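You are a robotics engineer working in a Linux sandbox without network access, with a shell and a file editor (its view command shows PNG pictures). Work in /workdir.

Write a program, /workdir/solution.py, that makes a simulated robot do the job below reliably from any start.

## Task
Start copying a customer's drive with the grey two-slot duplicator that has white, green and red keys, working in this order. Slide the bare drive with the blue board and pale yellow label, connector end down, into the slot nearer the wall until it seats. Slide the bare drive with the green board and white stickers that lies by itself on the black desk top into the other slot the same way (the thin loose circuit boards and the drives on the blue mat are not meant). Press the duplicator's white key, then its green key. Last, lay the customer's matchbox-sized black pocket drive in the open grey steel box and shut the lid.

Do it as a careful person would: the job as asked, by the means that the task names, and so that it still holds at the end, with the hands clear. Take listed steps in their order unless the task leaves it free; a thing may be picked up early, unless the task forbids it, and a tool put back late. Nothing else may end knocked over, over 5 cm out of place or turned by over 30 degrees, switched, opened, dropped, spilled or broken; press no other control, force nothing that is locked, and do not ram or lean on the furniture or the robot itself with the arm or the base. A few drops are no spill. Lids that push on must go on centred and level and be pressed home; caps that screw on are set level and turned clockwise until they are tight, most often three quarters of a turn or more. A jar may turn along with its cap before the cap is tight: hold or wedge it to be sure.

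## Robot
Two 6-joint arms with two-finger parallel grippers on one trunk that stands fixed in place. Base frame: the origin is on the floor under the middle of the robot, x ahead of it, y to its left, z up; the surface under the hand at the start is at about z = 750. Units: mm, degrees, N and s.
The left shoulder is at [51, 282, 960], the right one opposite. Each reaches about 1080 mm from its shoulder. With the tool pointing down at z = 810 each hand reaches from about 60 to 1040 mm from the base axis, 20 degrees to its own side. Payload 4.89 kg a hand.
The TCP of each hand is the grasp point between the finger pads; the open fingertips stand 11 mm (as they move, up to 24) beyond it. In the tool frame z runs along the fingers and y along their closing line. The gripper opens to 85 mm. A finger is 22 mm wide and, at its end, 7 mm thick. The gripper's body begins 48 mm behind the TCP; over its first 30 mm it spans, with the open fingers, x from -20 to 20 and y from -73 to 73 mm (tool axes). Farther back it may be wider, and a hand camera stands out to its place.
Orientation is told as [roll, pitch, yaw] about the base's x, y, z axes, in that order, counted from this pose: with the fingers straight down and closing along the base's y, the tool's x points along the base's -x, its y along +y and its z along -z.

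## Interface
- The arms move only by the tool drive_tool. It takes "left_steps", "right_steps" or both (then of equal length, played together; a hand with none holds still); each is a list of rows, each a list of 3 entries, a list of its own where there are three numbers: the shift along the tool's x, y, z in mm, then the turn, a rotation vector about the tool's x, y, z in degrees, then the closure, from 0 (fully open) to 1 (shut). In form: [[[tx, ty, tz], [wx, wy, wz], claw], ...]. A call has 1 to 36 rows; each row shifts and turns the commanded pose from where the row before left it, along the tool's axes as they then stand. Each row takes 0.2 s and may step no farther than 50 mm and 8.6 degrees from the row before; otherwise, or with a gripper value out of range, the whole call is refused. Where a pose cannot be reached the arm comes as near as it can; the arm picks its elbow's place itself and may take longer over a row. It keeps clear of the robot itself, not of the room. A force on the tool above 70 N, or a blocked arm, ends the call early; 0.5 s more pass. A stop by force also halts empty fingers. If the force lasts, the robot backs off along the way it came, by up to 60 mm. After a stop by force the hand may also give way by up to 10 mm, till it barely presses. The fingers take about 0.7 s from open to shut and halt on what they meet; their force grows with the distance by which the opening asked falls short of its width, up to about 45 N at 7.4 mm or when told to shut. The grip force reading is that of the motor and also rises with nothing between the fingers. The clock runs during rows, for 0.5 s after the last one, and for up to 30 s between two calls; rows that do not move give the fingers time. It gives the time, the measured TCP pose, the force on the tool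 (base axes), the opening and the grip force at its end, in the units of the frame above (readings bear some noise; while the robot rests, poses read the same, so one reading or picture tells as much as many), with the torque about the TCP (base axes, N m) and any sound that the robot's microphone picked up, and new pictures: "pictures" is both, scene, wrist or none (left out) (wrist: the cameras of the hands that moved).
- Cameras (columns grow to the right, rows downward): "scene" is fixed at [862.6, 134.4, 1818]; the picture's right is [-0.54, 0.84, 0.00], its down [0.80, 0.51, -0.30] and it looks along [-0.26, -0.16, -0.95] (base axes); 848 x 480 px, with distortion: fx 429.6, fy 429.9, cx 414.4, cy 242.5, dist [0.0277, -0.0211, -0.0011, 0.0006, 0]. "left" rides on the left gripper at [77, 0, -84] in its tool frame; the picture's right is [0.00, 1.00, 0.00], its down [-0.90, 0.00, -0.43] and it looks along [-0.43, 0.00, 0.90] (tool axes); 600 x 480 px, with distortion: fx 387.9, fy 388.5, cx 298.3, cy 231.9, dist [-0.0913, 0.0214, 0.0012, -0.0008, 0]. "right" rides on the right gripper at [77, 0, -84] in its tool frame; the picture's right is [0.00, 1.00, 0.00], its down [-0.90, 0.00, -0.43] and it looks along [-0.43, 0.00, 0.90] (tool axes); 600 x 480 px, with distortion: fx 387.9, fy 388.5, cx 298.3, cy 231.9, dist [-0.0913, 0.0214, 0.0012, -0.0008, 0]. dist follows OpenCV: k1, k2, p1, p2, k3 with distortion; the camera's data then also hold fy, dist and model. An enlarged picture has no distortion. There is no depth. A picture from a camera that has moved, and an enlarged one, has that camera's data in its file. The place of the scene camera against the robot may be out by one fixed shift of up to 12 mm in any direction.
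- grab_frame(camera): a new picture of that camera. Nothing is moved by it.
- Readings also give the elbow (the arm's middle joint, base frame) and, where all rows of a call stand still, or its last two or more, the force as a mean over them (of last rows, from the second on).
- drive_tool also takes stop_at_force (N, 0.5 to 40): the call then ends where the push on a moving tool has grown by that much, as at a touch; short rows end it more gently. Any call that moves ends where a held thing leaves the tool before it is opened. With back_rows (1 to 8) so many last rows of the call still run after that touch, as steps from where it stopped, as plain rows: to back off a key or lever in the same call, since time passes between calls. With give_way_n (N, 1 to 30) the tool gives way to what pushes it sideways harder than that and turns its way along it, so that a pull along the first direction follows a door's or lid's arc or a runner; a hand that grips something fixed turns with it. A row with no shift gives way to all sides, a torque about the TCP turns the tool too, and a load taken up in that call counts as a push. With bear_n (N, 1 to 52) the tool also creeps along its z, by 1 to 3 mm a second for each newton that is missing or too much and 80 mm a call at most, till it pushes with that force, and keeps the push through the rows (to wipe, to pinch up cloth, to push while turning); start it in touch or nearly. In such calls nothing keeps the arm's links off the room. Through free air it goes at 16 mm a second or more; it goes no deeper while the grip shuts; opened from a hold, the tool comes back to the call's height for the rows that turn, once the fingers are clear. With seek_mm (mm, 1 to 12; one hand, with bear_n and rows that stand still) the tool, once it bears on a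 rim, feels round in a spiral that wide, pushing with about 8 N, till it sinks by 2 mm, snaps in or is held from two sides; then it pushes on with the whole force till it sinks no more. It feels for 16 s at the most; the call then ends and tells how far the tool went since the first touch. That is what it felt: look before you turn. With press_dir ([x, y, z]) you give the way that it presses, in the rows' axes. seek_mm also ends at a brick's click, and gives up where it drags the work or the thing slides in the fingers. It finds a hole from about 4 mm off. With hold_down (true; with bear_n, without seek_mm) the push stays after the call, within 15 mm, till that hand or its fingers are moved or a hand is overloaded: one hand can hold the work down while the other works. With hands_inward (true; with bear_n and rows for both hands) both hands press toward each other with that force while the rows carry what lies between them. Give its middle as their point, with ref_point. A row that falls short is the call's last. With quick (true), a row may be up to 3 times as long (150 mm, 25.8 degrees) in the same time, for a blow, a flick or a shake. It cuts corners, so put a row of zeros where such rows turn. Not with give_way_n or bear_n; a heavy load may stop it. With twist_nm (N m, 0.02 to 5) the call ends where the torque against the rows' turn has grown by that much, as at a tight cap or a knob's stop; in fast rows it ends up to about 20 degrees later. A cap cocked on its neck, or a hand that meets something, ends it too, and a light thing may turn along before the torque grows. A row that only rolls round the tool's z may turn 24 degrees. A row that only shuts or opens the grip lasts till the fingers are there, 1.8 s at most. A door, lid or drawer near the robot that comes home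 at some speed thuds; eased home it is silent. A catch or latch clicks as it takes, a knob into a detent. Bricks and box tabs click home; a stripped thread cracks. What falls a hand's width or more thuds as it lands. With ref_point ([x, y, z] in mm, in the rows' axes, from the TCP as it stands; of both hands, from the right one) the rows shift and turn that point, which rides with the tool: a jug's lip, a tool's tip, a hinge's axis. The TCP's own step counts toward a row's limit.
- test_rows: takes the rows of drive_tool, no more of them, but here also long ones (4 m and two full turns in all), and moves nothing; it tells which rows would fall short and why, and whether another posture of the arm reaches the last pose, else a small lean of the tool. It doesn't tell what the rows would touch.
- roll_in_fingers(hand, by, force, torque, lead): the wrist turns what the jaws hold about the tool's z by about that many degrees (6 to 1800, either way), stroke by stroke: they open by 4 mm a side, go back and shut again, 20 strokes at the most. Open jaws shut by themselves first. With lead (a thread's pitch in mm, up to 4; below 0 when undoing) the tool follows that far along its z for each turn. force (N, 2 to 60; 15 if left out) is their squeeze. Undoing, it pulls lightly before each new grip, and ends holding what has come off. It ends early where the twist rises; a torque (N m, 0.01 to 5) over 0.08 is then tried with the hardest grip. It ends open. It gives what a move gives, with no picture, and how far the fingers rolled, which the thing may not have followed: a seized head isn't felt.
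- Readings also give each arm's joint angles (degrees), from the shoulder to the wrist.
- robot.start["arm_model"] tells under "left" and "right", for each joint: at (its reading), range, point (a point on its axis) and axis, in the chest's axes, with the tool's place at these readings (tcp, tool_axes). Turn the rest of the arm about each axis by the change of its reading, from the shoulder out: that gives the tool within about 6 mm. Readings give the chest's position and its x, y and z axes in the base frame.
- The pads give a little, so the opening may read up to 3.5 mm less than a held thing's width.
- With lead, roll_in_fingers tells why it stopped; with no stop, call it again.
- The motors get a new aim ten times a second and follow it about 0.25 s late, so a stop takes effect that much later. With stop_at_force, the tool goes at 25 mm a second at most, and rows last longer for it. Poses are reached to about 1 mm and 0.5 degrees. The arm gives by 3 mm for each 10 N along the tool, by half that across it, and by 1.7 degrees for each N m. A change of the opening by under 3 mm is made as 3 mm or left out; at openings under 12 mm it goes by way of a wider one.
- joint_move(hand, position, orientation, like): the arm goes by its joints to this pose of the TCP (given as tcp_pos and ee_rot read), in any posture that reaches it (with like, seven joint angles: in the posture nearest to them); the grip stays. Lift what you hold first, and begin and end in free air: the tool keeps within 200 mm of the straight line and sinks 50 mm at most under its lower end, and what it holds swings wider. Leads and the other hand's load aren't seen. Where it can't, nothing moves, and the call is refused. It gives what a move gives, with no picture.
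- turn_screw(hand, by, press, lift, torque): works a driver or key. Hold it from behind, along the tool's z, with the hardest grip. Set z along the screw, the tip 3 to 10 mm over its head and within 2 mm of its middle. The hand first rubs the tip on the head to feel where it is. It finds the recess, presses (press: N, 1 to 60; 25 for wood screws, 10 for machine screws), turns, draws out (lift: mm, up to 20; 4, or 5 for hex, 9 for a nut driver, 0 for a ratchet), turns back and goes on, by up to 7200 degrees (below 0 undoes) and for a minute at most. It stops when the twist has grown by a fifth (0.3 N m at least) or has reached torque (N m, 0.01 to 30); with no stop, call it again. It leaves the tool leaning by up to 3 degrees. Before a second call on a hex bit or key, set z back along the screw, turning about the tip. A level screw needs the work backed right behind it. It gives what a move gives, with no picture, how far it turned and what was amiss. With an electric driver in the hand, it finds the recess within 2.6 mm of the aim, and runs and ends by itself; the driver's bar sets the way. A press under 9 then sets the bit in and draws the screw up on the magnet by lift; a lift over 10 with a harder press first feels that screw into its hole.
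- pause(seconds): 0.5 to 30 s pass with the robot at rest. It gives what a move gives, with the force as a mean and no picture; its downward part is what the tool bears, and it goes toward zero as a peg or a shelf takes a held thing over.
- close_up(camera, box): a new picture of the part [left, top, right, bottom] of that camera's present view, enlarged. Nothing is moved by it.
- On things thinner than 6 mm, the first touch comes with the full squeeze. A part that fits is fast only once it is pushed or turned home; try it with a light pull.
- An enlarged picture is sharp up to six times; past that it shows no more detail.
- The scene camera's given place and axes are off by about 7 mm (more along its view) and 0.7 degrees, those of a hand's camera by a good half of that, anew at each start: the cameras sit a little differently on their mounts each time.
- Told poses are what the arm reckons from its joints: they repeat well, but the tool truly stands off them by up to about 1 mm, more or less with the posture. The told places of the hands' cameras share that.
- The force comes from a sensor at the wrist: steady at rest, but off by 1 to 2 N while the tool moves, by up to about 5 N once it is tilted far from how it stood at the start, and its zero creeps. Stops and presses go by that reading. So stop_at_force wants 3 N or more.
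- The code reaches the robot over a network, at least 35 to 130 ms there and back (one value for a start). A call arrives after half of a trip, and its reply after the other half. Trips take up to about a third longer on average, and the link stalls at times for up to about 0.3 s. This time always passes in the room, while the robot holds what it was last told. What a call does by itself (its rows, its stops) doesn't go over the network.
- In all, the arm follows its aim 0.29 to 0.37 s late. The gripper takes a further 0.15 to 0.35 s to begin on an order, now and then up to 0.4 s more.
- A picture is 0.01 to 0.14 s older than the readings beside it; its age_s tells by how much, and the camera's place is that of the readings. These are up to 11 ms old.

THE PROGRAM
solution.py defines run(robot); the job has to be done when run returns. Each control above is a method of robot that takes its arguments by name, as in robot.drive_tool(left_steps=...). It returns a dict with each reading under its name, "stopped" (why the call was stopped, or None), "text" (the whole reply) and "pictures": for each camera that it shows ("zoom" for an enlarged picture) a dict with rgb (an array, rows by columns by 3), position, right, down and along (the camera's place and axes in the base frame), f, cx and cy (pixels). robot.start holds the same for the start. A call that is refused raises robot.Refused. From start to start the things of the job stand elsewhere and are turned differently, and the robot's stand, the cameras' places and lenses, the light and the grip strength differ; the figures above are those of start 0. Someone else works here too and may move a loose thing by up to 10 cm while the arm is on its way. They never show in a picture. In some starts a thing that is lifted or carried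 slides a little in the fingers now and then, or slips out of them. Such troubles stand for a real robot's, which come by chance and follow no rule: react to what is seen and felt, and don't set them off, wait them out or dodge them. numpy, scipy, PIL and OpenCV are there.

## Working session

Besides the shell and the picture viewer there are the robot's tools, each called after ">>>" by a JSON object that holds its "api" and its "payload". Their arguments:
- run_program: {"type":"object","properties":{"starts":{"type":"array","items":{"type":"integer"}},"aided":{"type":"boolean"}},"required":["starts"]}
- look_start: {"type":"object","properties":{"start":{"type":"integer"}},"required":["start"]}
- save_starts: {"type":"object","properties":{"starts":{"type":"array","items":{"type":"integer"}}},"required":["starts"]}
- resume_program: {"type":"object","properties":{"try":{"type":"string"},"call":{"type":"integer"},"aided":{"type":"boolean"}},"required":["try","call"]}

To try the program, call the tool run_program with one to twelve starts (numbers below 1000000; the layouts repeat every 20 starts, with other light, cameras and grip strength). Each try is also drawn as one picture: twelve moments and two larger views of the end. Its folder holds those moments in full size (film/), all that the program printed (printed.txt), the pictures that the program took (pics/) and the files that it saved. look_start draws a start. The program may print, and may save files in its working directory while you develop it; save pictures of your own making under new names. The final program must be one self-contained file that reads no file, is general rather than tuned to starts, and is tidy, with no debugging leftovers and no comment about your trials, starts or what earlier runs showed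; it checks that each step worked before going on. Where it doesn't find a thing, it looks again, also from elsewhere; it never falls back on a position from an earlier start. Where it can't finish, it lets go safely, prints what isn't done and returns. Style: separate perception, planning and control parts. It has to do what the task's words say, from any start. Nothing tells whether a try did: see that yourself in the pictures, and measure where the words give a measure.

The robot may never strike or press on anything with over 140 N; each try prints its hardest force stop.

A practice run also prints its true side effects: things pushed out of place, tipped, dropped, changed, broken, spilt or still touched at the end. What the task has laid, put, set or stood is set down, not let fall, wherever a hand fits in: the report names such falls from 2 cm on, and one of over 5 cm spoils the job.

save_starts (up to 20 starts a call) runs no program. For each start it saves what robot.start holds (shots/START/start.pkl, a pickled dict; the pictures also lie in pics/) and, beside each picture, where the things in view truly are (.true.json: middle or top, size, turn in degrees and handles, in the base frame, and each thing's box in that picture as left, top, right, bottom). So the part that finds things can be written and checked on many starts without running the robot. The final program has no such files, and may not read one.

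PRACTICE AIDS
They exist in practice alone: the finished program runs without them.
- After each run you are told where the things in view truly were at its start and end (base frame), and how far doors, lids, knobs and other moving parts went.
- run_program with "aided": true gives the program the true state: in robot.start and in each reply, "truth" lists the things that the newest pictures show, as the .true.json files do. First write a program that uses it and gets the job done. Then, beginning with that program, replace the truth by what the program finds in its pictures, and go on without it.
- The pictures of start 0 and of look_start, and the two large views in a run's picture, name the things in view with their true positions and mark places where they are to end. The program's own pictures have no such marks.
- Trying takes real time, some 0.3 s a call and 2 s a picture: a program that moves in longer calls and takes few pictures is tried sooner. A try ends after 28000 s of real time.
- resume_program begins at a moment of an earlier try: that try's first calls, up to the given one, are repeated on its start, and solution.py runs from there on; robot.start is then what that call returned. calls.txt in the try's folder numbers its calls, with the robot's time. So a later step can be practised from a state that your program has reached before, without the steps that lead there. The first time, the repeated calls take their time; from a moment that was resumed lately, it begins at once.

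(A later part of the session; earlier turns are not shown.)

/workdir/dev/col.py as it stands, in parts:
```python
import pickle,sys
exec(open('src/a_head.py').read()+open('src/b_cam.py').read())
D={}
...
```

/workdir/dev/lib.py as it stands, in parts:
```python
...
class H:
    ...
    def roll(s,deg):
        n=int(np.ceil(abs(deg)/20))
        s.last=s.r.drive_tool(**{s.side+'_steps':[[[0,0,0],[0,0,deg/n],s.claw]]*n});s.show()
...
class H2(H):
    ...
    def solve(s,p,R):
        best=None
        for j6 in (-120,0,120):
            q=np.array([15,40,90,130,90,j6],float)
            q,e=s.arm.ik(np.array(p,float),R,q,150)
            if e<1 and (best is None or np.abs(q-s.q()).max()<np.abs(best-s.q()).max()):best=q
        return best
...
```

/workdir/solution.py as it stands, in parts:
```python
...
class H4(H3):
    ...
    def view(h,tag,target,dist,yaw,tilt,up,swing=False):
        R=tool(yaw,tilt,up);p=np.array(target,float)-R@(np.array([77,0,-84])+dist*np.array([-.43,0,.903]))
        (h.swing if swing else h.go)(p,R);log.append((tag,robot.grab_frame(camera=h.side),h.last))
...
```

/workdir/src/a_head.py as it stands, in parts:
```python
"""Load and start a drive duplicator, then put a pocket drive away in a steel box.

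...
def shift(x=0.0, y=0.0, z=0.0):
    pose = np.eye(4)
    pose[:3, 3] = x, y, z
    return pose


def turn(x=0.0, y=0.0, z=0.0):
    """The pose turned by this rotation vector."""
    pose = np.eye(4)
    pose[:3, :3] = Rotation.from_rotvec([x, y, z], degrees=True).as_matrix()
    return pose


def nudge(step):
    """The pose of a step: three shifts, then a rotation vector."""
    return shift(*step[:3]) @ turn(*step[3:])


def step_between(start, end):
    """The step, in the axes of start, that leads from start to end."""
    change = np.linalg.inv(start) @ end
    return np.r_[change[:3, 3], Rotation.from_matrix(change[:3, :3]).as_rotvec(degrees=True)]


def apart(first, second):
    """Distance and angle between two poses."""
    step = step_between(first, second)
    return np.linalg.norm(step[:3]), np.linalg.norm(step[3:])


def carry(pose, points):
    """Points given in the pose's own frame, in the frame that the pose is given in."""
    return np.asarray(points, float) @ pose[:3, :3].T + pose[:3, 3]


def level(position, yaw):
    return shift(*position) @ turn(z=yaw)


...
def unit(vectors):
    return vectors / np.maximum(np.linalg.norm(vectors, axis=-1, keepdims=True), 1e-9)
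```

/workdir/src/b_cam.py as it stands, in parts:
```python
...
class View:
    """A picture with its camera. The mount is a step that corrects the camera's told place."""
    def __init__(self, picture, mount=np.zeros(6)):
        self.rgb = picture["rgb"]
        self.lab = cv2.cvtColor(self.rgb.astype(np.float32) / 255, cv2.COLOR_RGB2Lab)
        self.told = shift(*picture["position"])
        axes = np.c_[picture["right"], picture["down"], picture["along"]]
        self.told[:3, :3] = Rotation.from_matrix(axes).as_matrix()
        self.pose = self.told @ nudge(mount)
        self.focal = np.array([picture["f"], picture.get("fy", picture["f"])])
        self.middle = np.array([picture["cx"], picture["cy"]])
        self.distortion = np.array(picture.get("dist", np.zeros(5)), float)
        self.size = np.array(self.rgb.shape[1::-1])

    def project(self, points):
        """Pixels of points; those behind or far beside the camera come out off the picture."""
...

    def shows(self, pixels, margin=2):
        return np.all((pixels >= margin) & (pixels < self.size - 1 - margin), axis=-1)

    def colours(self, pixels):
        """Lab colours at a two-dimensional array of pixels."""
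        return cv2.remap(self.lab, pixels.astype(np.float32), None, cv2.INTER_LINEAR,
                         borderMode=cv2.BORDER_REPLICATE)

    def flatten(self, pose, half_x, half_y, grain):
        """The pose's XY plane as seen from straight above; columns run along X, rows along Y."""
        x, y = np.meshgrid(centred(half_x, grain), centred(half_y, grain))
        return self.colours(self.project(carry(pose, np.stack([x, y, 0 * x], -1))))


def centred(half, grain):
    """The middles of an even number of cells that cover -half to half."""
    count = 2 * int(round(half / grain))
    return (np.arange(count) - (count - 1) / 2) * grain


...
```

View /workdir/pics/a.png

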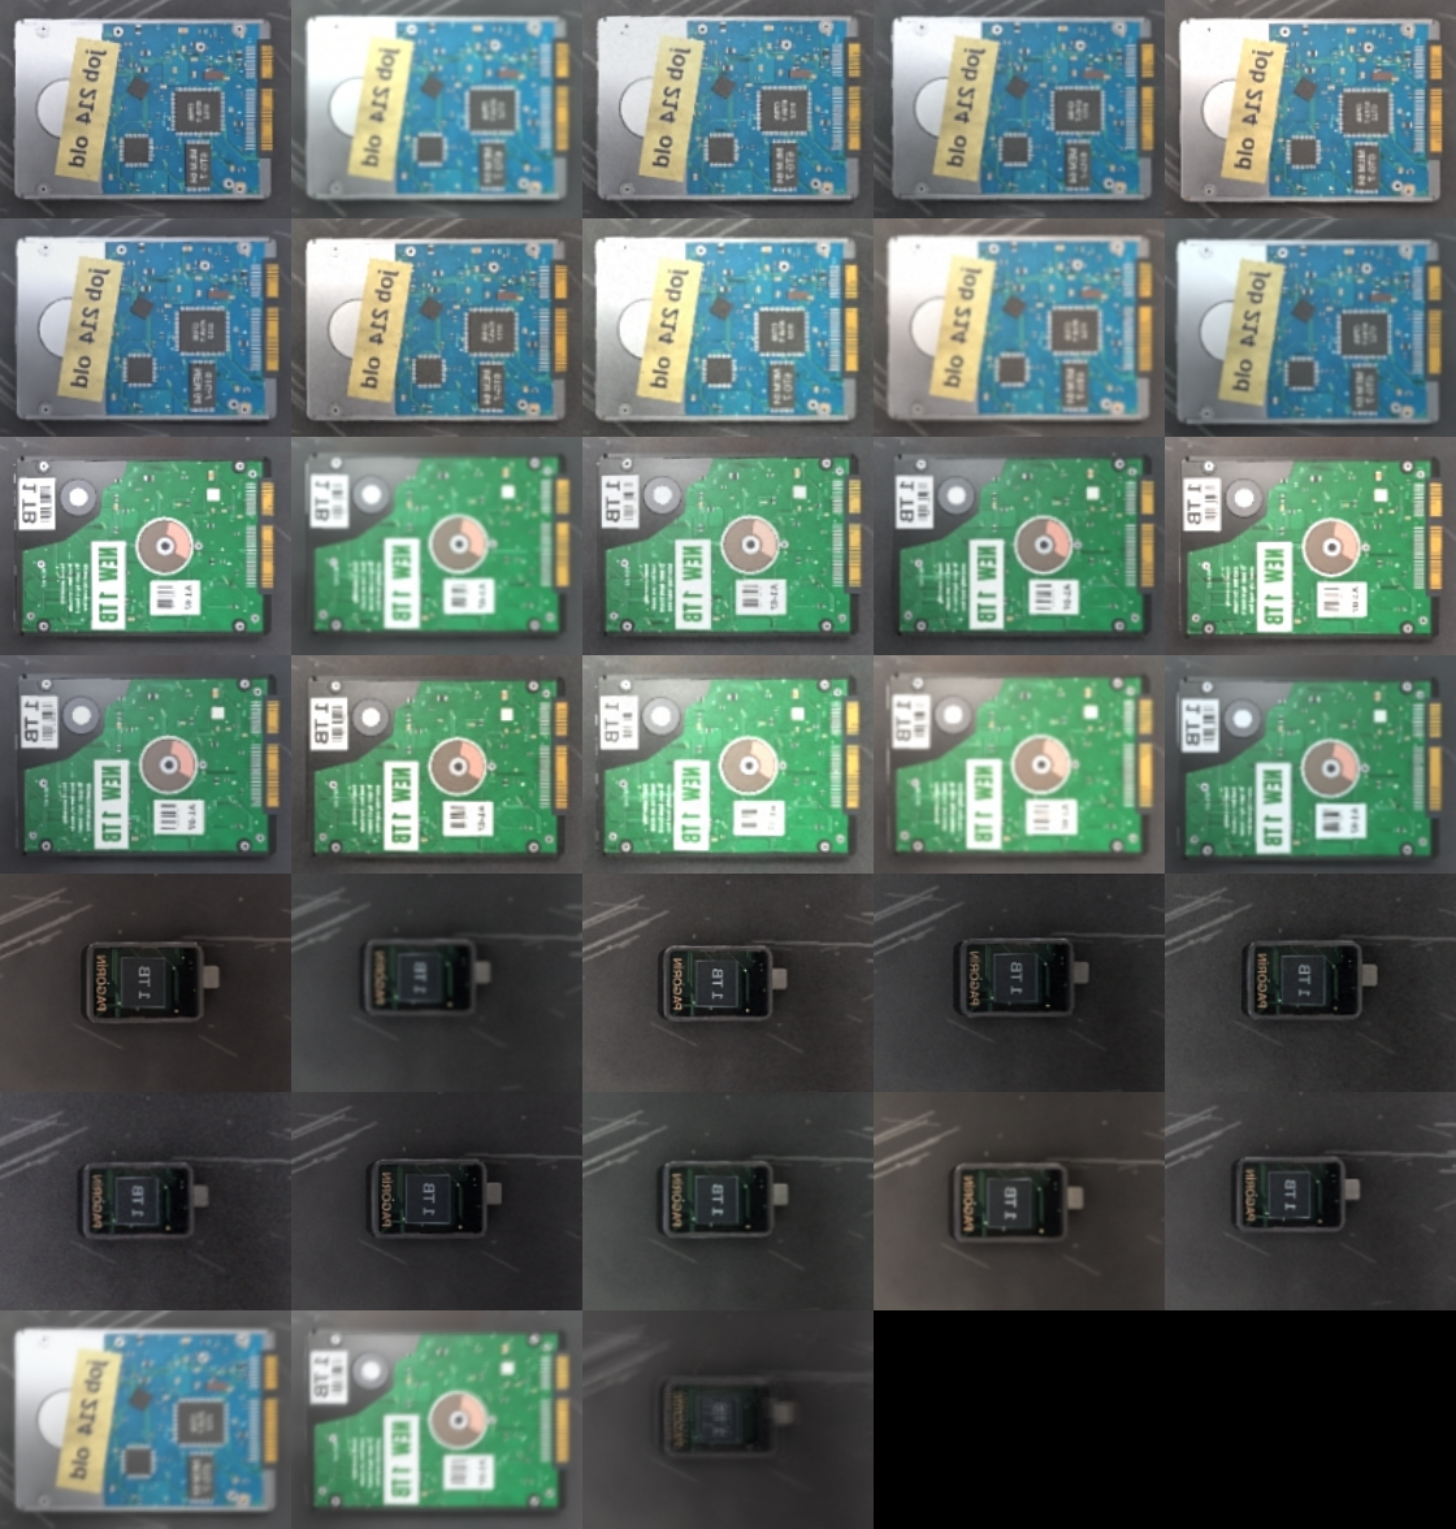

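```bash
cd /workdir; python - <<'E'
s=open('src/b_cam.py').read()
s=s.replace('''        self.size = np.array(self.rgb.shape[1::-1])
''','''        self.clear = np.zeros(self.rgb.shape[:2], np.uint8)
        self.clear[2:-2, 2:-2] = 1
''')
s=s.replace('''    def shows(self, pixels, margin=2):
        return np.all((pixels >= margin) & (pixels < self.size - 1 - margin), axis=-1)
''','''    def scale(self, point):
        """Pixels per mm at a point."""
        return self.focal[0] / max((point - self.pose[:3, 3]) @ self.pose[:3, 2], 1.0)

    def hide(self, corners):
        """Leave out of account what lies behind the body with these corners."""
        cv2.fillConvexPoly(self.clear, cv2.convexHull(np.int32(self.project(corners))), 0)

    def shows(self, pixels):
        return cv2.remap(self.clear, pixels.astype(np.float32), None, cv2.INTER_NEAREST) > 0
''')
s=s.replace('''    def flatten(self, pose, half_x, half_y, grain):
        """The pose's XY plane as seen from straight above; columns run along X, rows along Y."""
        x, y = np.meshgrid(centred(half_x, grain), centred(half_y, grain))
        return self.colours(self.project(carry(pose, np.stack([x, y, 0 * x], -1))))


def centred(half, grain):
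    """The middles of an even number of cells that cover -half to half."""
    count = 2 * int(round(half / grain))
    return (np.arange(count) - (count - 1) / 2) * grain
''','''    def flatten(self, pose, half, grain):
        """The pose's XY plane as seen from straight above; columns run along X, rows along Y."""
        return self.colours(self.project(carry(pose, lattice(half, grain))))


def lattice(half, grain):
    """The middles of square cells that cover a level rectangle with these half sizes."""
    counts = [2 * int(round(size / grain)) for size in half]
    x, y = np.meshgrid(*[(np.arange(count) - (count - 1) / 2) * grain for count in counts])
    return np.stack([x, y, 0 * x], -1)
''')
open('src/b_cam.py','w').write(s)
E
cat > src/c_shape.py <<'E'


def to_lab(rgb):
    return cv2.cvtColor(np.float32([[rgb]]) / 255, cv2.COLOR_RGB2Lab)[0, 0]


def oblong(x0, x1, y0, y1, z0=0.0, z1=None):
    """Corners, counterclockwise; the side at x0 lies at height z0, that at x1 at z1."""
    z1 = z0 if z1 is None else z1
    return [(x0, y0, z0), (x1, y0, z1), (x1, y1, z1), (x0, y1, z0)]


def disc(x, y, radius):
    return [(x + radius * np.cos(a), y + radius * np.sin(a), 0.0) for a in np.arange(12) * np.pi / 6]


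def outline(*corners):
    return [(x, y, 0.0) for x, y in corners]


def block(x, y, z):
    """The corners of a block with these ranges."""
    return np.array(list(itertools.product(x, y, z)), float)


def edge_samples(corners, closed=True, spacing=2.5):
    """Points along the sides of a polygon, clear of its corners, and the sides' directions."""
    corners = np.array(corners, float)
    points, directions = [], []
    for start, end in list(zip(corners, np.roll(corners, -1, 0)))[:len(corners) - (not closed)]:
        count = max(1, int(np.linalg.norm(end - start) / spacing) - 1)
        points += [start + (end - start) * (i + 1) / (count + 1) for i in range(count)]
        directions += [unit(end - start)] * count
    return np.array(points), np.array(directions)


# Points on edges, the edges' directions, and the change of colour from an edge's left to its right.
# A change of zero stands for any change.
Edges = namedtuple("Edges", "points directions contrasts")


def plain_edges(corners, closed=False, spacing=4.0):
    points, directions = edge_samples(corners, closed, spacing)
    return Edges(points, directions, np.zeros_like(points))


def moved_edges(pose, edges):
    return Edges(carry(pose, edges.points), edges.directions @ pose[:3, :3].T, edges.contrasts)


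def joined_edges(*parts):
    return Edges(*map(np.concatenate, zip(*parts)))


class Shape:
    """The top face of a thing, painted as coloured patches round its middle.

    Patches have sharp edges, smudges (such as lettering) have none. For the search, grain is the size
    of a cell, and shading that is broader than detail is left out.
    """
    FINE = 0.25
    DESK_COLOUR = (75, 75, 77)

    def __init__(self, name, height, half, grain, detail, patches, smudges=(), more_edges=()):
        self.name, self.height, self.half, self.grain, self.detail = name, height, np.array(half), grain, detail
        painted = self.paint(patches)
        self.edges = joined_edges(*[self.patch_edges(painted, corners) for _, corners in patches], *more_edges)
        painted = self.paint([*patches, *smudges])
        self.spots = lattice(half, grain)
        self.colours = cv2.resize(painted, self.spots.shape[1::-1], interpolation=cv2.INTER_AREA)

    def paint(self, patches):
        canvas = np.full(lattice(self.half, self.FINE).shape, to_lab(self.DESK_COLOUR), np.float32)
        for colour, corners in patches:
            cv2.fillPoly(canvas, [self.cells(np.array(corners))], to_lab(colour).tolist())
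        return canvas

    def cells(self, points):
        return np.int32((points[:, :2] + self.half) / self.FINE)

    def patch_edges(self, painted, corners):
        points, directions = edge_samples(corners)
        rightward = 0.6 * np.cross(directions, [0, 0, 1])
        right, left = (painted[tuple(self.cells(points + side * rightward).T[::-1])] for side in (1, -1))
        on_desk = np.all(np.isclose(right, to_lab(self.DESK_COLOUR), atol=0.01), axis=1)
        shown = np.linalg.norm(right - left, axis=1) > 4
        contrasts = np.where(on_desk[:, None], 0.0, unit(right - left))
        return Edges(points[shown], directions[shown], contrasts[shown])

    def pattern(self, lab):
        """A flattened picture, reduced to what tells this shape from others under any light."""
        smooth = cv2.GaussianBlur(lab, (0, 0), 0.8)
        relief = smooth[..., 0] - cv2.GaussianBlur(smooth[..., 0], (0, 0), self.detail / self.grain)
        knee = 0.6 * self.detail
        return np.dstack([knee * np.tanh(relief / knee), smooth[..., 1], smooth[..., 2]])


BLACK, DARK, WHITE, GOLD = (18, 18, 20), (62, 62, 64), (235, 236, 235), (200, 165, 85)
CONNECTOR = [(DARK, oblong(44.0, 49.8, -27.0, 19.1)),
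             (GOLD, oblong(45.6, 49.8, -8.1, 16.1)), (GOLD, oblong(45.6, 49.8, -24.6, -12.0))]
CONNECTOR_PINS = [((150, 185, 185), oblong(39.6, 43.1, -8.1, 16.1)),
                  ((150, 185, 185), oblong(39.6, 43.1, -24.6, -12.0))]

# A drive's frame: on its board's face, X toward the connector.
OLD_DRIVE = Shape("blue drive", 9.5, (54, 40), 2.0, 25, [
    ((185, 185, 190), oblong(-49.8, 49.8, -35, 35)),
    ((45, 130, 180), oblong(-16.2, 44.9, -33, 33)),
    *CONNECTOR,
    (DARK, oblong(12.1, 29.9, -6.9, 8.9)), (DARK, oblong(15.9, 26, 13.7, 30.5)),
    (DARK, oblong(-8.1, 1.9, 11.4, 21.1)),
    ((220, 205, 145), outline((-35, 25.6), (-26.4, -28), (-9.6, -25.4), (-18.1, 28.2)))], CONNECTOR_PINS)
NEW_DRIVE = Shape("green drive", 9.5, (54, 40), 2.0, 25, [
    ((60, 61, 62), oblong(-49.8, 49.8, -35, 35)),
    ((65, 155, 95), outline((45.9, -33), (45.9, 33), (-47.4, 33), (-47.4, 1.9), (-31.6, -2), (-17.6, -11.7),
                            (-16.4, -22.2), (-8.4, -27.2), (-6.4, -33))),
    *CONNECTOR,
    (WHITE, oblong(2.2, 21.4, 13.4, 26.6)), (WHITE, oblong(-21, -7.8, -2, 32.2)),
    (WHITE, oblong(-48.9, -34.8, -26.6, -6.5)), (WHITE, oblong(24.4, 29, -22.4, -17.9)),
    ((200, 180, 172), disc(7.7, 0, 11.4)), (WHITE, disc(-25.9, -19, 3.5))], CONNECTOR_PINS)
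DRIVE_HALF_LENGTH = 50.0
DRIVE_CORNERS = block((-52, 52), (-37, 37), (-11, 1))

# The pocket drive's frame: on the middle of its body, X toward the plug.
POCKET_DRIVE = Shape("pocket drive", 10.0, (34, 20), 1.0, 8, [
    ((85, 85, 86), oblong(-21.3, 21.3, -15, 15)),
    (BLACK, oblong(-19.3, 19.3, -13.2, 13.2)),
    ((52, 56, 62), oblong(-9, 8.5, -9, 9)),
    ((125, 125, 122), oblong(21.3, 28.5, -6, 2, -3))],
    [((75, 62, 45), oblong(-18, -14.5, -11, 11)), ((110, 112, 116), oblong(-1.5, 2, -5, 5))])

# The duplicator's frame: on the middle of its top, X from the keys toward the wall.
FAR_SLOT, NEAR_SLOT, SLOT_DEPTH = 28.0, -6.0, 36.0
KEY_X, KEY_TOP, WHITE_KEY, GREEN_KEY, RED_KEY = -35.0, 3.0, 44.0, 0.0, -44.0
LETTERING = (150, 152, 152)
DUPLICATOR = Shape("duplicator", 58.0, (56, 80), 2.0, 25, [
    ((60, 63, 67), oblong(-52, 52, -75, 75)),
    *[(BLACK, oblong(x - 6.2, x + 6.2, -36.6, 36.6)) for x in (FAR_SLOT, NEAR_SLOT)],
    *[(colour, oblong(KEY_X - 7, KEY_X + 7, y - 11, y + 11, 0.5, 2.5))
      for colour, y in ((WHITE, WHITE_KEY), ((55, 170, 90), GREEN_KEY), ((230, 65, 50), RED_KEY))]],
    [*[(LETTERING, oblong(-21.5, -16.5, y - 12, y + 12)) for y in (WHITE_KEY, GREEN_KEY, RED_KEY)],
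     *[(LETTERING, oblong(x - 2.5, x + 2.5, 39.5, 70.5)) for x in (FAR_SLOT, NEAR_SLOT)],
     ((110, 112, 114), oblong(9.5, 13.5, -45, 45)), ((115, 125, 135), oblong(40.5, 46.5, -20, 20))])

# The box's frame: in the middle of its rim, X toward the hinge. The lid's frame: on the hinge, X toward the tab.
BOX_HALF, LID_LENGTH, TAB_REACH = (70.0, 50.0), 140.0, 156.0
BOX = Shape("steel box", 34.0, (78, 57), 1.5, 4, [
    ((130, 135, 142), oblong(-70, 70, -50, 50)), ((60, 64, 70), oblong(-68, 68, -48, 48))])
LID_EDGES = joined_edges(
    plain_edges([(0, 50, 0), (LID_LENGTH, 50, 0), (LID_LENGTH, 18, 0), (TAB_REACH, 18, 0), (TAB_REACH, -18, 0),
                 (LID_LENGTH, -18, 0), (LID_LENGTH, -50, 0), (0, -50, 0)]))


def lid_pose(box, angle):
    return box @ shift(BOX_HALF[0], 0, 1) @ turn(z=180) @ turn(y=-angle)


def edge_responses(view, edges, pose, reach):
    """Edge strength across each edge in view, pixel by pixel up to reach on either side."""
    points = carry(pose, edges.points)
    pixels = view.project(points)
    along = unit(view.project(carry(pose, edges.points + edges.directions)) - pixels)
    across = np.c_[-along[:, 1], along[:, 0]]
    shown = view.shows(pixels[:, None])[:, 0]
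    places = pixels[:, None] + np.arange(-reach - 1, reach + 2)[None, :, None] * across[:, None]
    spread = max(1.0, 0.7 * view.scale(pose[:3, 3]))
    profile = np.mean([view.colours(places + side * spread * along[:, None]) for side in (-1, 0, 1)], axis=0)
    change = profile[:, 2:] - profile[:, :-2]
    strength = np.where(edges.contrasts.any(axis=1)[:, None], np.einsum("ijk,ik->ij", change, edges.contrasts),
                        np.linalg.norm(change * [1, 0.5, 0.5], axis=2))
    return shown, pixels, across, strength


def edge_offsets(view, edges, pose, reach):
    """For each edge point the most likely edge within reach: its offset in pixels and a weight from 0 to 1."""
    shown, pixels, across, strength = edge_responses(view, edges, pose, reach + 1)
    before, middle, after = strength[:, :-2], strength[:, 1:-1], strength[:, 2:]
    offsets = np.arange(-reach, reach + 1)
    peaks = np.where((middle >= before) & (middle >= after), np.maximum(middle, 0), 0)
    best = np.argmax(np.sqrt(peaks) * np.exp(-0.5 * (offsets / reach) ** 2), axis=1)
    before, middle, after, peak = (values[np.arange(len(best)), best] for values in (before, middle, after, peaks))
    fraction = np.clip(0.5 * (after - before) / np.maximum(2 * middle - before - after, 1e-3), -0.5, 0.5)
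    return shown, pixels, across, offsets[best] + fraction, shown * np.clip((peak - 1.5) / 3, 0, 1)


# A fitted pose, the share of the edges in view that were found there, and the share that was in view.
Fit = namedtuple("Fit", "pose support shown")
ON_DESK = np.array([20, 20, 0.7, 0.2, 0.2, 10])


def fit(view, edges, guess, freedom, reach=4.0):
    """Draw a model onto the picture's edges. Freedom tells how far each part of a step may stray."""
    pose, scale = guess, view.scale(guess[:3, 3])
    tolerance = max(0.8, 0.5 * scale)
    for shrink in (1, 1, 0.7, 0.5, 0.35, 0.25, 0.25):
        span = int(np.ceil(max(2 * tolerance, reach * shrink * scale)))
        shown, pixels, across, offsets, weights = edge_offsets(view, edges, pose, span)
        slopes = np.stack([np.sum((view.project(carry(pose @ nudge(0.1 * axis), edges.points)) - pixels) * across, 1)
                           for axis in np.eye(6)], 1) / 0.1
        stiffness = np.diag((3 * tolerance / np.asarray(freedom, float)) ** 2)
        strayed, step = step_between(guess, pose), np.zeros(6)
        for softness in (span / 2, span / 3, span / 4, span / 4):
            robust = weights / (1 + ((offsets - slopes @ step) / softness) ** 2) ** 2
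            step = np.linalg.solve(slopes.T * robust @ slopes + stiffness,
                                   slopes.T * robust @ offsets - stiffness @ strayed)
        pose = pose @ nudge(step)
    found = weights * (np.abs(offsets - slopes @ step) < tolerance)
    return Fit(pose, found.sum() / max(shown.sum(), 1), shown.mean())


def likeness(view, shape, pose):
    """How well the picture's pattern at this pose agrees with the shape's, from -1 to 1."""
    pixels = view.project(carry(pose, shape.spots))
    shown = view.shows(pixels)
    if shown.mean() < 0.15:
        return 0.0
    seen, meant = (shape.pattern(lab)[shown] for lab in (view.colours(pixels), shape.colours))
    return float(unit((seen - seen.mean(0)).ravel()) @ unit((meant - meant.mean(0)).ravel()))


def search(view, shape, middle, radius, count=6):
    """Level poses within radius of the middle where the picture looks most like the shape, best first."""
    plane = shift(middle[0], middle[1], DESK + shape.height)
    half = radius + np.linalg.norm(shape.half)
    flat = view.flatten(plane, (half, half), shape.grain / 2)
    size = len(flat) // 2
    flat = shape.pattern(cv2.resize(flat, (size, size), interpolation=cv2.INTER_AREA))
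    template = shape.pattern(shape.colours)
    hits = []
    for yaw in np.linspace(0, 360, int(2.2 * np.linalg.norm(shape.half) / shape.grain), endpoint=False):
        turned = cv2.warpAffine(flat, cv2.getRotationMatrix2D(((size - 1) / 2,) * 2, yaw, 1), (size, size))
        scores = np.nan_to_num(cv2.matchTemplate(turned, template, cv2.TM_CCOEFF_NORMED), posinf=0)
        peaks = (scores == cv2.dilate(scores, np.ones((9, 9)))) & (scores > 0.15) & (scores < 0.99)
        for row, column in np.argwhere(peaks):
            place = (np.array([column, row]) - (np.array(scores.shape[::-1]) - 1) / 2) * shape.grain
            if np.hypot(*place) < radius:
                hits.append((scores[row, column], yaw, place))
    poses = []
    for _, yaw, place in sorted(hits, key=lambda hit: -hit[0]):
        pose = plane @ turn(z=yaw) @ shift(*place)
        known = any(np.all(np.less(apart(pose, other), (12, 25))) for other in poses)
        if not known and view.shows(view.project(pose[None, None, :3, 3])).all():
            poses.append(pose)
        if len(poses) == count:
            break
    return poses
E
cat > dev/ev.py <<'E'
import pickle,sys,time,glob
exec(''.join(open(f).read() for f in sorted(glob.glob('src/[a-d]_*.py'))))
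def rgb(l):return (cv2.cvtColor(l,cv2.COLOR_Lab2RGB)*255).astype(np.uint8)
def truth(T,shape):
    if shape in(OLD_DRIVE,NEW_DRIVE):
        t=T['old customer drive' if shape is OLD_DRIVE else 'new blank drive'];return level([*t['centre'][:2],759.5],t['yaw']-90)
    if shape is POCKET_DRIVE:
        t=T['small pocket drive'];return level([*t['centre'][:2],760],t['yaw']+90)@shift(-4)
    if shape is DUPLICATOR:
        t=T["duplicator's target bay"];return level([*t['top'][:2],808],t['yaw']+90)@shift(6)
    if shape is BOX:
        t=T['steel drive box'];return level([*t['top'][:2],784],t['yaw']+90)@shift(-7)
def draw(view,edges,pose,im=None,col=(255,0,255)):
    im=view.rgb.copy() if im is None else im
    for u in view.project(carry(pose,edges.points)):cv2.circle(im,(int(u[0]*16),int(u[1]*16)),10,col,-1,cv2.LINE_AA,4)
    return im
np.set_printoptions(precision=1,suppress=True,linewidth=200)
E
cat > dev/t9.py <<'E'
exec(open('dev/ev.py').read())
D=pickle.load(open('dev/D.pkl','rb'))
shape=eval(sys.argv[1]);tags=sys.argv[2].split(',');rad=float(sys.argv[3])
for s,d in D.items():
    P=truth(d['truth'],shape);line=''
    for i,(t,k,p) in enumerate(d['views']):
        if t not in tags and str(i) not in tags:continue
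        v=View(p,d['mount'].get(k,np.zeros(6)));t0=time.time()
        R=[]
        for g in search(v,shape,P[:2,3]+[20,10],rad):
            f=fit(v,shape.edges,g,ON_DESK if k!='zoom' else [20,20,8,.5,.5,10]);R.append((likeness(v,shape,f.pose),f))
        near=lambda f:np.linalg.norm((f.pose-P)[:2,3])<(30 if k=='zoom' else 8) and (apart(f.pose,P)[1]<8 or shape is BOX)
        good=[r for r in R if near(r[1])];bad=[r for r in R if not near(r[1])]
        key=lambda r:r[0]*r[1].support
        if good:
            l,f=max(good,key=key);e=step_between(P,f.pose);line+=f' {l:.2f}/{f.support:.2f} {e[[0,1,2,5]]}'
        else:line+=' MISS'
        if bad:
            l,f=max(bad,key=key);line+=f' x{l:.2f}/{f.support:.2f}'
        line+=' |'
    print(s,line,f'{time.time()-t0:.1f}s')
E
python dev/t9.py OLD_DRIVE 2,far,old 250; python dev/t9.py NEW_DRIVE 1,far,new 250;python dev/t9.py DUPLICATOR 2,far,dup 250
```

```text
40  0.91/0.98 [-2.8 -0.4  7.7 -0.9] x0.49/0.42 | 0.93/0.92 [-0.9 -0.  -0.   0.1] x0.55/0.43 | 0.90/0.79 [-0.7 -0.1 -0.6  0. ] x0.54/0.39 | 1.6s
41  0.93/0.99 [-9.3 -4.3 -1.3 -0.3] x0.53/0.42 | 0.93/0.88 [ 0.9 -0.4  0.   0. ] x0.54/0.40 | 0.92/0.86 [ 0.6 -0.6  0.1  0.1] x0.53/0.41 | 1.7s
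42  0.92/0.99 [-9.5  3.2 -1.6 -0.2] x0.54/0.44 | 0.92/0.89 [ 1.2 -0.5  0.1 -0.1] x0.55/0.42 | 0.91/0.84 [ 0.6 -0.5  0.4  0. ] x0.54/0.39 | 1.6s
43  0.90/0.99 [  7.1 -10.6   3.1  -0.3] x0.50/0.43 | 0.93/0.93 [ 1.9 -0.3 -0.   0.1] x0.54/0.42 | 0.91/0.89 [ 1.6 -0.5  0.1  0.1] x0.54/0.39 | 1.6s
44  0.89/0.92 [ 1.9 -7.4  6.4 -1. ] x0.54/0.39 | 0.92/0.93 [ 0.9  0.6  0.  -0. ] x0.53/0.43 | 0.90/0.89 [0.5 0.4 0.3 0. ] x0.53/0.41 | 1.6s
45  0.93/0.99 [  9.3 -14.9   4.7  -0.6] x0.54/0.42 | 0.93/0.92 [ 1.3  0.5  0.  -0. ] x0.55/0.43 | 0.91/0.86 [1.  0.3 0.3 0. ] x0.55/0.40 | 1.6s
46  0.91/0.99 [-3.  -3.6  7.3  0.2] x0.50/0.43 | 0.92/0.93 [ 0.3  1.  -0.  -0.1] x0.53/0.43 | 0.90/0.90 [ 0.1  0.8 -0.   0. ] x0.53/0.40 | 1.6s
47  0.90/0.95 [-1.7  0.5  2.1 -0.5] x0.50/0.45 | 0.91/0.90 [ 0.2  0.7  0.  -0.1] x0.52/0.44 | 0.90/0.88 [-0.3  0.6  0.2 -0. ] x0.53/0.43 | 1.9s
48  0.91/0.92 [-8.4  2.7  4.9  0.1] x0.50/0.43 | 0.92/0.86 [1.1 0.6 0.1 0. ] x0.53/0.39 | 0.90/0.86 [0.6 0.1 0.4 0.2] x0.53/0.38 | 1.6s
49  0.91/0.98 [  0.4 -20.4   1.4  -0.5] x0.53/0.43 | 0.93/0.88 [ 0.4  1.8  0.1 -0. ] x0.54/0.42 | 0.91/0.85 [-0.2  1.5  0.4  0.2] x0.50/0.33 | 1.6s
40  0.92/0.82 [-3.2  2.1  4.2 -1. ] x0.39/0.26 | 0.94/0.70 [ 0.1 -0.  -0.2 -0.2] x0.47/0.16 | 0.93/0.64 [-0.6  0.1 -0.3 -0.2] x0.51/0.15 | 1.6s
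41  0.95/0.73 [-8.8 -3.7 -2.  -0.3] x0.50/0.20 | 0.95/0.72 [ 0.6 -0.5  0.1  0.1] x0.49/0.16 | 0.94/0.69 [ 0.7 -0.7  0.2  0.1] x0.50/0.12 | 1.6s
42  0.94/0.73 [-8.7  3.9 -3.  -0.2] x0.48/0.19 | 0.94/0.74 [ 0.4 -0.1  0.1  0. ] x0.49/0.19 | 0.93/0.83 [ 0.8 -0.5  0.2  0. ] x0.47/0.18 | 1.6s
43  0.90/0.79 [ 6.7 -9.9 -1.2 -0.4] x0.38/0.31 | 0.94/0.76 [ 1.7 -0.3  0.1 -0. ] x0.40/0.20 | 0.93/0.75 [ 1.7 -0.4  0.  -0. ] x0.41/0.18 | 1.7s
44  0.83/0.78 [ 2.  -4.9  3.3 -1. ] x0.40/0.25 | 0.94/0.73 [ 0.3  0.8  0.1 -0. ] x0.49/0.19 | 0.93/0.87 [ 0.4  0.6  0.1 -0. ] x0.52/0.16 | 1.6s
45  0.93/0.73 [  9.3 -12.7   1.1  -0.5] x0.48/0.21 | 0.94/0.73 [ 0.8  0.6  0.  -0. ] x0.46/0.19 | 0.93/0.87 [1.1 0.2 0.1 0.1] x0.50/0.16 | 1.6s
46  0.93/0.81 [-4.1 -4.   4.3  0.3] x0.37/0.31 | 0.95/0.75 [ 0.4  1.  -0.   0. ] x0.51/0.18 | 0.93/0.79 [ 0.4  0.9 -0.2 -0. ] x0.52/0.16 | 1.6s
47  0.92/0.81 [-1.3  1.8  0.5 -0.6] x0.48/0.17 | 0.95/0.74 [-0.2  0.8  0.1  0.1] x0.49/0.19 | 0.93/0.78 [0.2 0.5 0.2 0.1] x0.49/0.17 | 1.7s
48  0.94/0.77 [-9.1  2.8  3.2 -0. ] x0.50/0.17 | 0.95/0.68 [0.3 0.8 0.1 0.2] x0.46/0.18 | 0.94/0.72 [0.7 0.1 0.2 0.1] x0.48/0.14 | 1.6s
49  0.92/0.82 [  1.3 -19.3  -1.9  -0.5] x0.41/0.20 | 0.94/0.70 [-0.6  2.1  0.1  0.2] x0.49/0.17 | 0.93/0.70 [0.1 1.6 0.2 0. ] x0.49/0.16 | 1.5s
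40  0.89/0.88 [-2.1 -3.1  2.2 -0.9] x0.47/0.12 | 0.90/0.72 [-2.2 -0.7 -0.1 -0.1] x0.54/0.19 | 0.92/0.43 [-0.9 -0.8 -0.2 -0.8] x0.48/0.13 | 2.2s
41  0.91/0.90 [-9.  -3.6 -7.6 -0.3] x0.55/0.11 | 0.89/0.68 [ 0.2 -0.5 -0.1  0.1] x0.56/0.21 | 0.94/0.77 [ 0.6 -0.7 -0.2  0.1] x0.43/0.15 | 2.2s
42  0.90/0.83 [-9.1  2.8 -7.9 -0.2] x0.48/0.17 | 0.90/0.76 [ 1.4 -0.8  0.  -0.1] x0.46/0.21 | 0.93/0.80 [ 0.7 -0.9  0.1 -0. ] x0.40/0.14 | 2.2s
43  0.89/0.92 [  7.3 -11.1  -2.2  -0.3] x0.38/0.14 | 0.90/0.68 [ 1.6 -0.4 -0.   0. ] x0.53/0.20 | 0.95/0.74 [ 1.7 -0.4 -0.4  0.1] x0.50/0.11 | 2.2s
44  0.91/0.92 [  2.9 -11.1   2.4  -1. ] x0.46/0.13 | 0.91/0.71 [ 0.9  0.5  0.  -0.1] x0.53/0.19 | 0.94/0.78 [ 0.3  0.5 -0.   0. ] x0.52/0.12 | 2.2s
45  0.91/0.93 [  9.4 -15.9   3.5  -0.6] x0.47/0.13 | 0.90/0.71 [1.3 0.4 0.  0. ] x0.52/0.21 | 0.94/0.77 [1.2 0.5 0.1 0.1] x0.50/0.14 | 2.4s
46  0.91/0.90 [-2.1 -2.4  2.4  0.2] x0.47/0.12 | 0.90/0.71 [-0.2  0.7 -0.1 -0. ] x0.56/0.21 | 0.95/0.80 [ 0.4  0.7 -0.5  0. ] x0.54/0.13 | 2.2s
47  0.92/0.92 [-0.2 -0.7 -3.1 -0.4] x0.51/0.12 | 0.92/0.71 [ 0.   0.7 -0.  -0. ] x0.49/0.20 | 0.94/0.79 [ 0.3  0.8 -0.4  0.1] x0.45/0.16 | 2.3s
48  0.92/0.96 [-7.3  2.8  2.4 -0. ] x0.49/0.18 | 0.89/0.60 [1.1 0.7 0.  0. ] x0.46/0.18 | 0.94/0.77 [0.5 0.3 0.4 0. ] x0.40/0.14 | 2.2s
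49  0.92/0.93 [ -0.2 -21.4  -4.9  -0.6] x0.46/0.15 | 0.89/0.66 [ 0.8  1.9  0.1 -0.5] x0.53/0.15 | 0.94/0.76 [-0.   2.   0.4 -0.4] x0.43/0.19 | 2.2s
```

```bash
cd /workdir; python dev/t9.py POCKET_DRIVE 2,pdfar,pd 200; python dev/t9.py BOX 0,boxfar,box,box2 220
```

```text
40  MISS x0.35/0.23 | 0.52/0.58 [ 4.8 -1.9  0.  -0.1] x0.23/0.47 | 0.56/0.52 [ 3.1 -0.8 -0.   0.1] x0.26/0.32 | 3.5s
41  0.40/0.57 [-10.   -3.   -0.   -3.5] x0.37/0.32 | 0.48/0.53 [-3.2 -1.1 -0.  -0.2] x0.32/0.20 | 0.51/0.75 [-2.3 -2.3 -0.   0.5] x0.34/0.18 | 3.6s
42  MISS x0.37/0.28 | 0.49/0.66 [-0.6  0.7 -0.   0. ] x0.35/0.26 | 0.52/0.62 [ 0.1  0.2 -0.1  0.8] x0.41/0.20 | 3.5s
43  MISS x0.36/0.26 | 0.51/0.70 [ 3.8 -3.2  0.  -0.4] x0.28/0.50 | 0.57/0.70 [ 2.9 -2.1  0.  -0.2] x0.30/0.32 | 3.5s
44  MISS x0.32/0.38 | 0.49/0.78 [ 2.4 -1.7  0.  -0.3] x0.24/0.51 | 0.59/0.67 [ 1.6 -1.   0.   0. ] x0.30/0.28 | 3.6s
45  MISS x0.33/0.18 | 0.48/0.56 [ 0.4  0.2 -0.  -0.1] x0.36/0.29 | 0.52/0.82 [ 1.3 -0.4 -0.  -0.4] x0.36/0.17 | 3.4s
46  MISS x0.38/0.24 | 0.52/0.65 [ 1.5 -1.8 -0.  -0.5] x0.25/0.47 | 0.58/0.62 [ 0.8 -0.9  0.  -0.2] x0.43/0.14 | 3.5s
47  MISS x0.34/0.39 | 0.49/0.62 [-0.4  0.7 -0.  -0.3] x0.36/0.27 | 0.53/0.76 [ 0.3 -0.9 -0.1 -0.6] x0.28/0.22 | 3.5s
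48  MISS x0.33/0.39 | 0.53/0.59 [ 0.7  1.2  0.  -0.3] x0.39/0.43 | 0.58/0.73 [0.5 0.6 0.  0. ] x0.33/0.23 | 3.5s
49  0.32/0.77 [ -0.  -22.2  -0.9  -0.2] x0.36/0.39 | 0.48/0.65 [-4.9 -2.  -0.  -0.1] x0.34/0.24 | 0.50/0.52 [-3.7 -2.1 -0.   0.1] x0.34/0.20 | 3.4s
40  0.59/0.76 [ -3.2 -13.4  -2.2  -0.7] x0.52/0.30 | 0.70/0.65 [-0.9  2.   0.1  0. ] x0.55/0.31 | 0.59/0.56 [ 0.8  0.8 -0.3  0. ] x0.55/0.37 | 0.63/0.66 [   0.1    0.9   -0.2 -179.8] x0.53/0.32 | 2.7s
41  0.61/0.71 [-9.2  6.2 -8.2  0.3] x0.53/0.20 | 0.62/0.43 [-1.8 -0.4 -0.2  0.4] x0.53/0.29 | 0.59/0.32 [-1.7 -0.1 -0.1  0.1] x0.49/0.22 | 0.60/0.29 [-1.5 -1.8 -0.   0.6] x0.48/0.24 | 2.6s
42  MISS x0.51/0.32 | 0.52/0.37 [  1.8  -1.6  -0.  179.7] x0.51/0.32 | 0.54/0.40 [ 1.8 -2.3  0.  -0.2] x0.49/0.38 | 0.61/0.52 [ 1.1 -3.   0.1 -0.1] x0.47/0.37 | 2.5s
43  0.65/0.90 [  2.1  -8.4  -4.5 179.7] | 0.67/0.87 [ 1.8 -1.  -0.1 -0.1] x0.55/0.59 | 0.64/0.96 [  1.8  -1.4  -0.1 179.9] x0.52/0.62 | 0.65/0.96 [  2.2  -0.8  -0.2 179.8] x0.52/0.61 | 2.4s
44  0.59/0.77 [ -6.1  -4.9  -3.6 179.1] x0.51/0.24 | 0.69/0.99 [ 1.2 -1.1 -0.1  0.4] x0.57/0.69 | 0.70/0.95 [   1.4   -0.5    0.  -179.7] x0.55/0.64 | 0.69/0.98 [   1.2   -0.8   -0.  -179.7] x0.54/0.65 | 2.5s
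45  0.64/0.76 [  6.4 -10.8   1.  179.8] x0.52/0.21 | 0.55/0.38 [   1.3    0.7   -0.2 -179.9] x0.48/0.33 | 0.56/0.48 [ 2.1 -0.7 -0.   0.3] x0.49/0.37 | 0.57/0.36 [  2.1  -0.3  -0.1 179.5] x0.49/0.36 | 2.6s
46  0.64/0.64 [-12.3   2.7  -0.5  -0.3] x0.50/0.33 | 0.69/0.86 [ -0.9  -0.3   0.  179.5] x0.55/0.32 | 0.69/0.88 [ -0.8  -0.8   0.1 179.5] x0.56/0.34 | 0.69/0.86 [ -0.4   0.3   0.3 179.5] x0.56/0.62 | 2.5s
47  0.54/0.80 [-5.8 -2.4 -2.1 -0.3] x0.48/0.29 | 0.61/0.49 [-1.6  1.1 -0.1  0.1] x0.53/0.30 | 0.56/0.39 [  -1.7    0.6   -0.1 -179.8] x0.48/0.25 | 0.56/0.48 [ 0.4 -0.3 -0.   0. ] x0.47/0.29 | 2.5s
48  0.58/0.96 [-13.4   5.1  -2.6 179.7] x0.46/0.30 | 0.68/0.69 [-0.8  0.9 -0.1 -0.5] x0.51/0.49 | 0.63/0.81 [-0.2  1.1 -0.1 -0.2] x0.45/0.52 | 0.66/0.86 [-0.2  1.1  0.  -0.3] x0.47/0.51 | 2.5s
49  0.60/0.80 [ 11.4 -12.8  -7.7 179.3] x0.45/0.38 | 0.46/0.33 [  3.3  -4.4  -0.  179.9] x0.49/0.28 | 0.50/0.45 [-2.5 -2.6  0.1 -0.4] x0.41/0.27 | 0.48/0.51 [-3.  -1.1  0.  -0.1] x0.41/0.28 | 2.5s
```

```bash
cd /workdir; cat > dev/t10.py <<'E'
exec(open('dev/ev.py').read())
D=pickle.load(open('dev/D.pkl','rb'))
rows=[]
g=lambda im:(255*(im/255.)**.6).astype(np.uint8)
for idx in (0,7,9):
  rows.append(np.hstack([g(rgb(View(d['views'][idx][2],d['mount'].get(d['views'][idx][1],np.zeros(6))).flatten(truth(d['truth'],BOX)@turn(z=90)@shift(0,-25),(72,125),.75))) for s,d in D.items()]))
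for idx in (2,6+4):
  rows.append(np.hstack([g(rgb(View(d['views'][idx][2],d['mount'].get(d['views'][idx][1],np.zeros(6))).flatten(truth(d['truth'],POCKET_DRIVE),(48,36),.5))) for s,d in D.items()]))
cv2.imwrite('pics/a.png',np.vstack(rows)[...,::-1])
print([(i,v[0]) for i,v in enumerate(D[40]['views'])])
E
python dev/t10.py
```

```text
[(0, 'scene'), (1, 'scene'), (2, 'scene'), (3, 'far'), (4, 'dup'), (5, 'old'), (6, 'new'), (7, 'boxfar'), (8, 'box'), (9, 'box2'), (10, 'pdfar'), (11, 'pd')]
```

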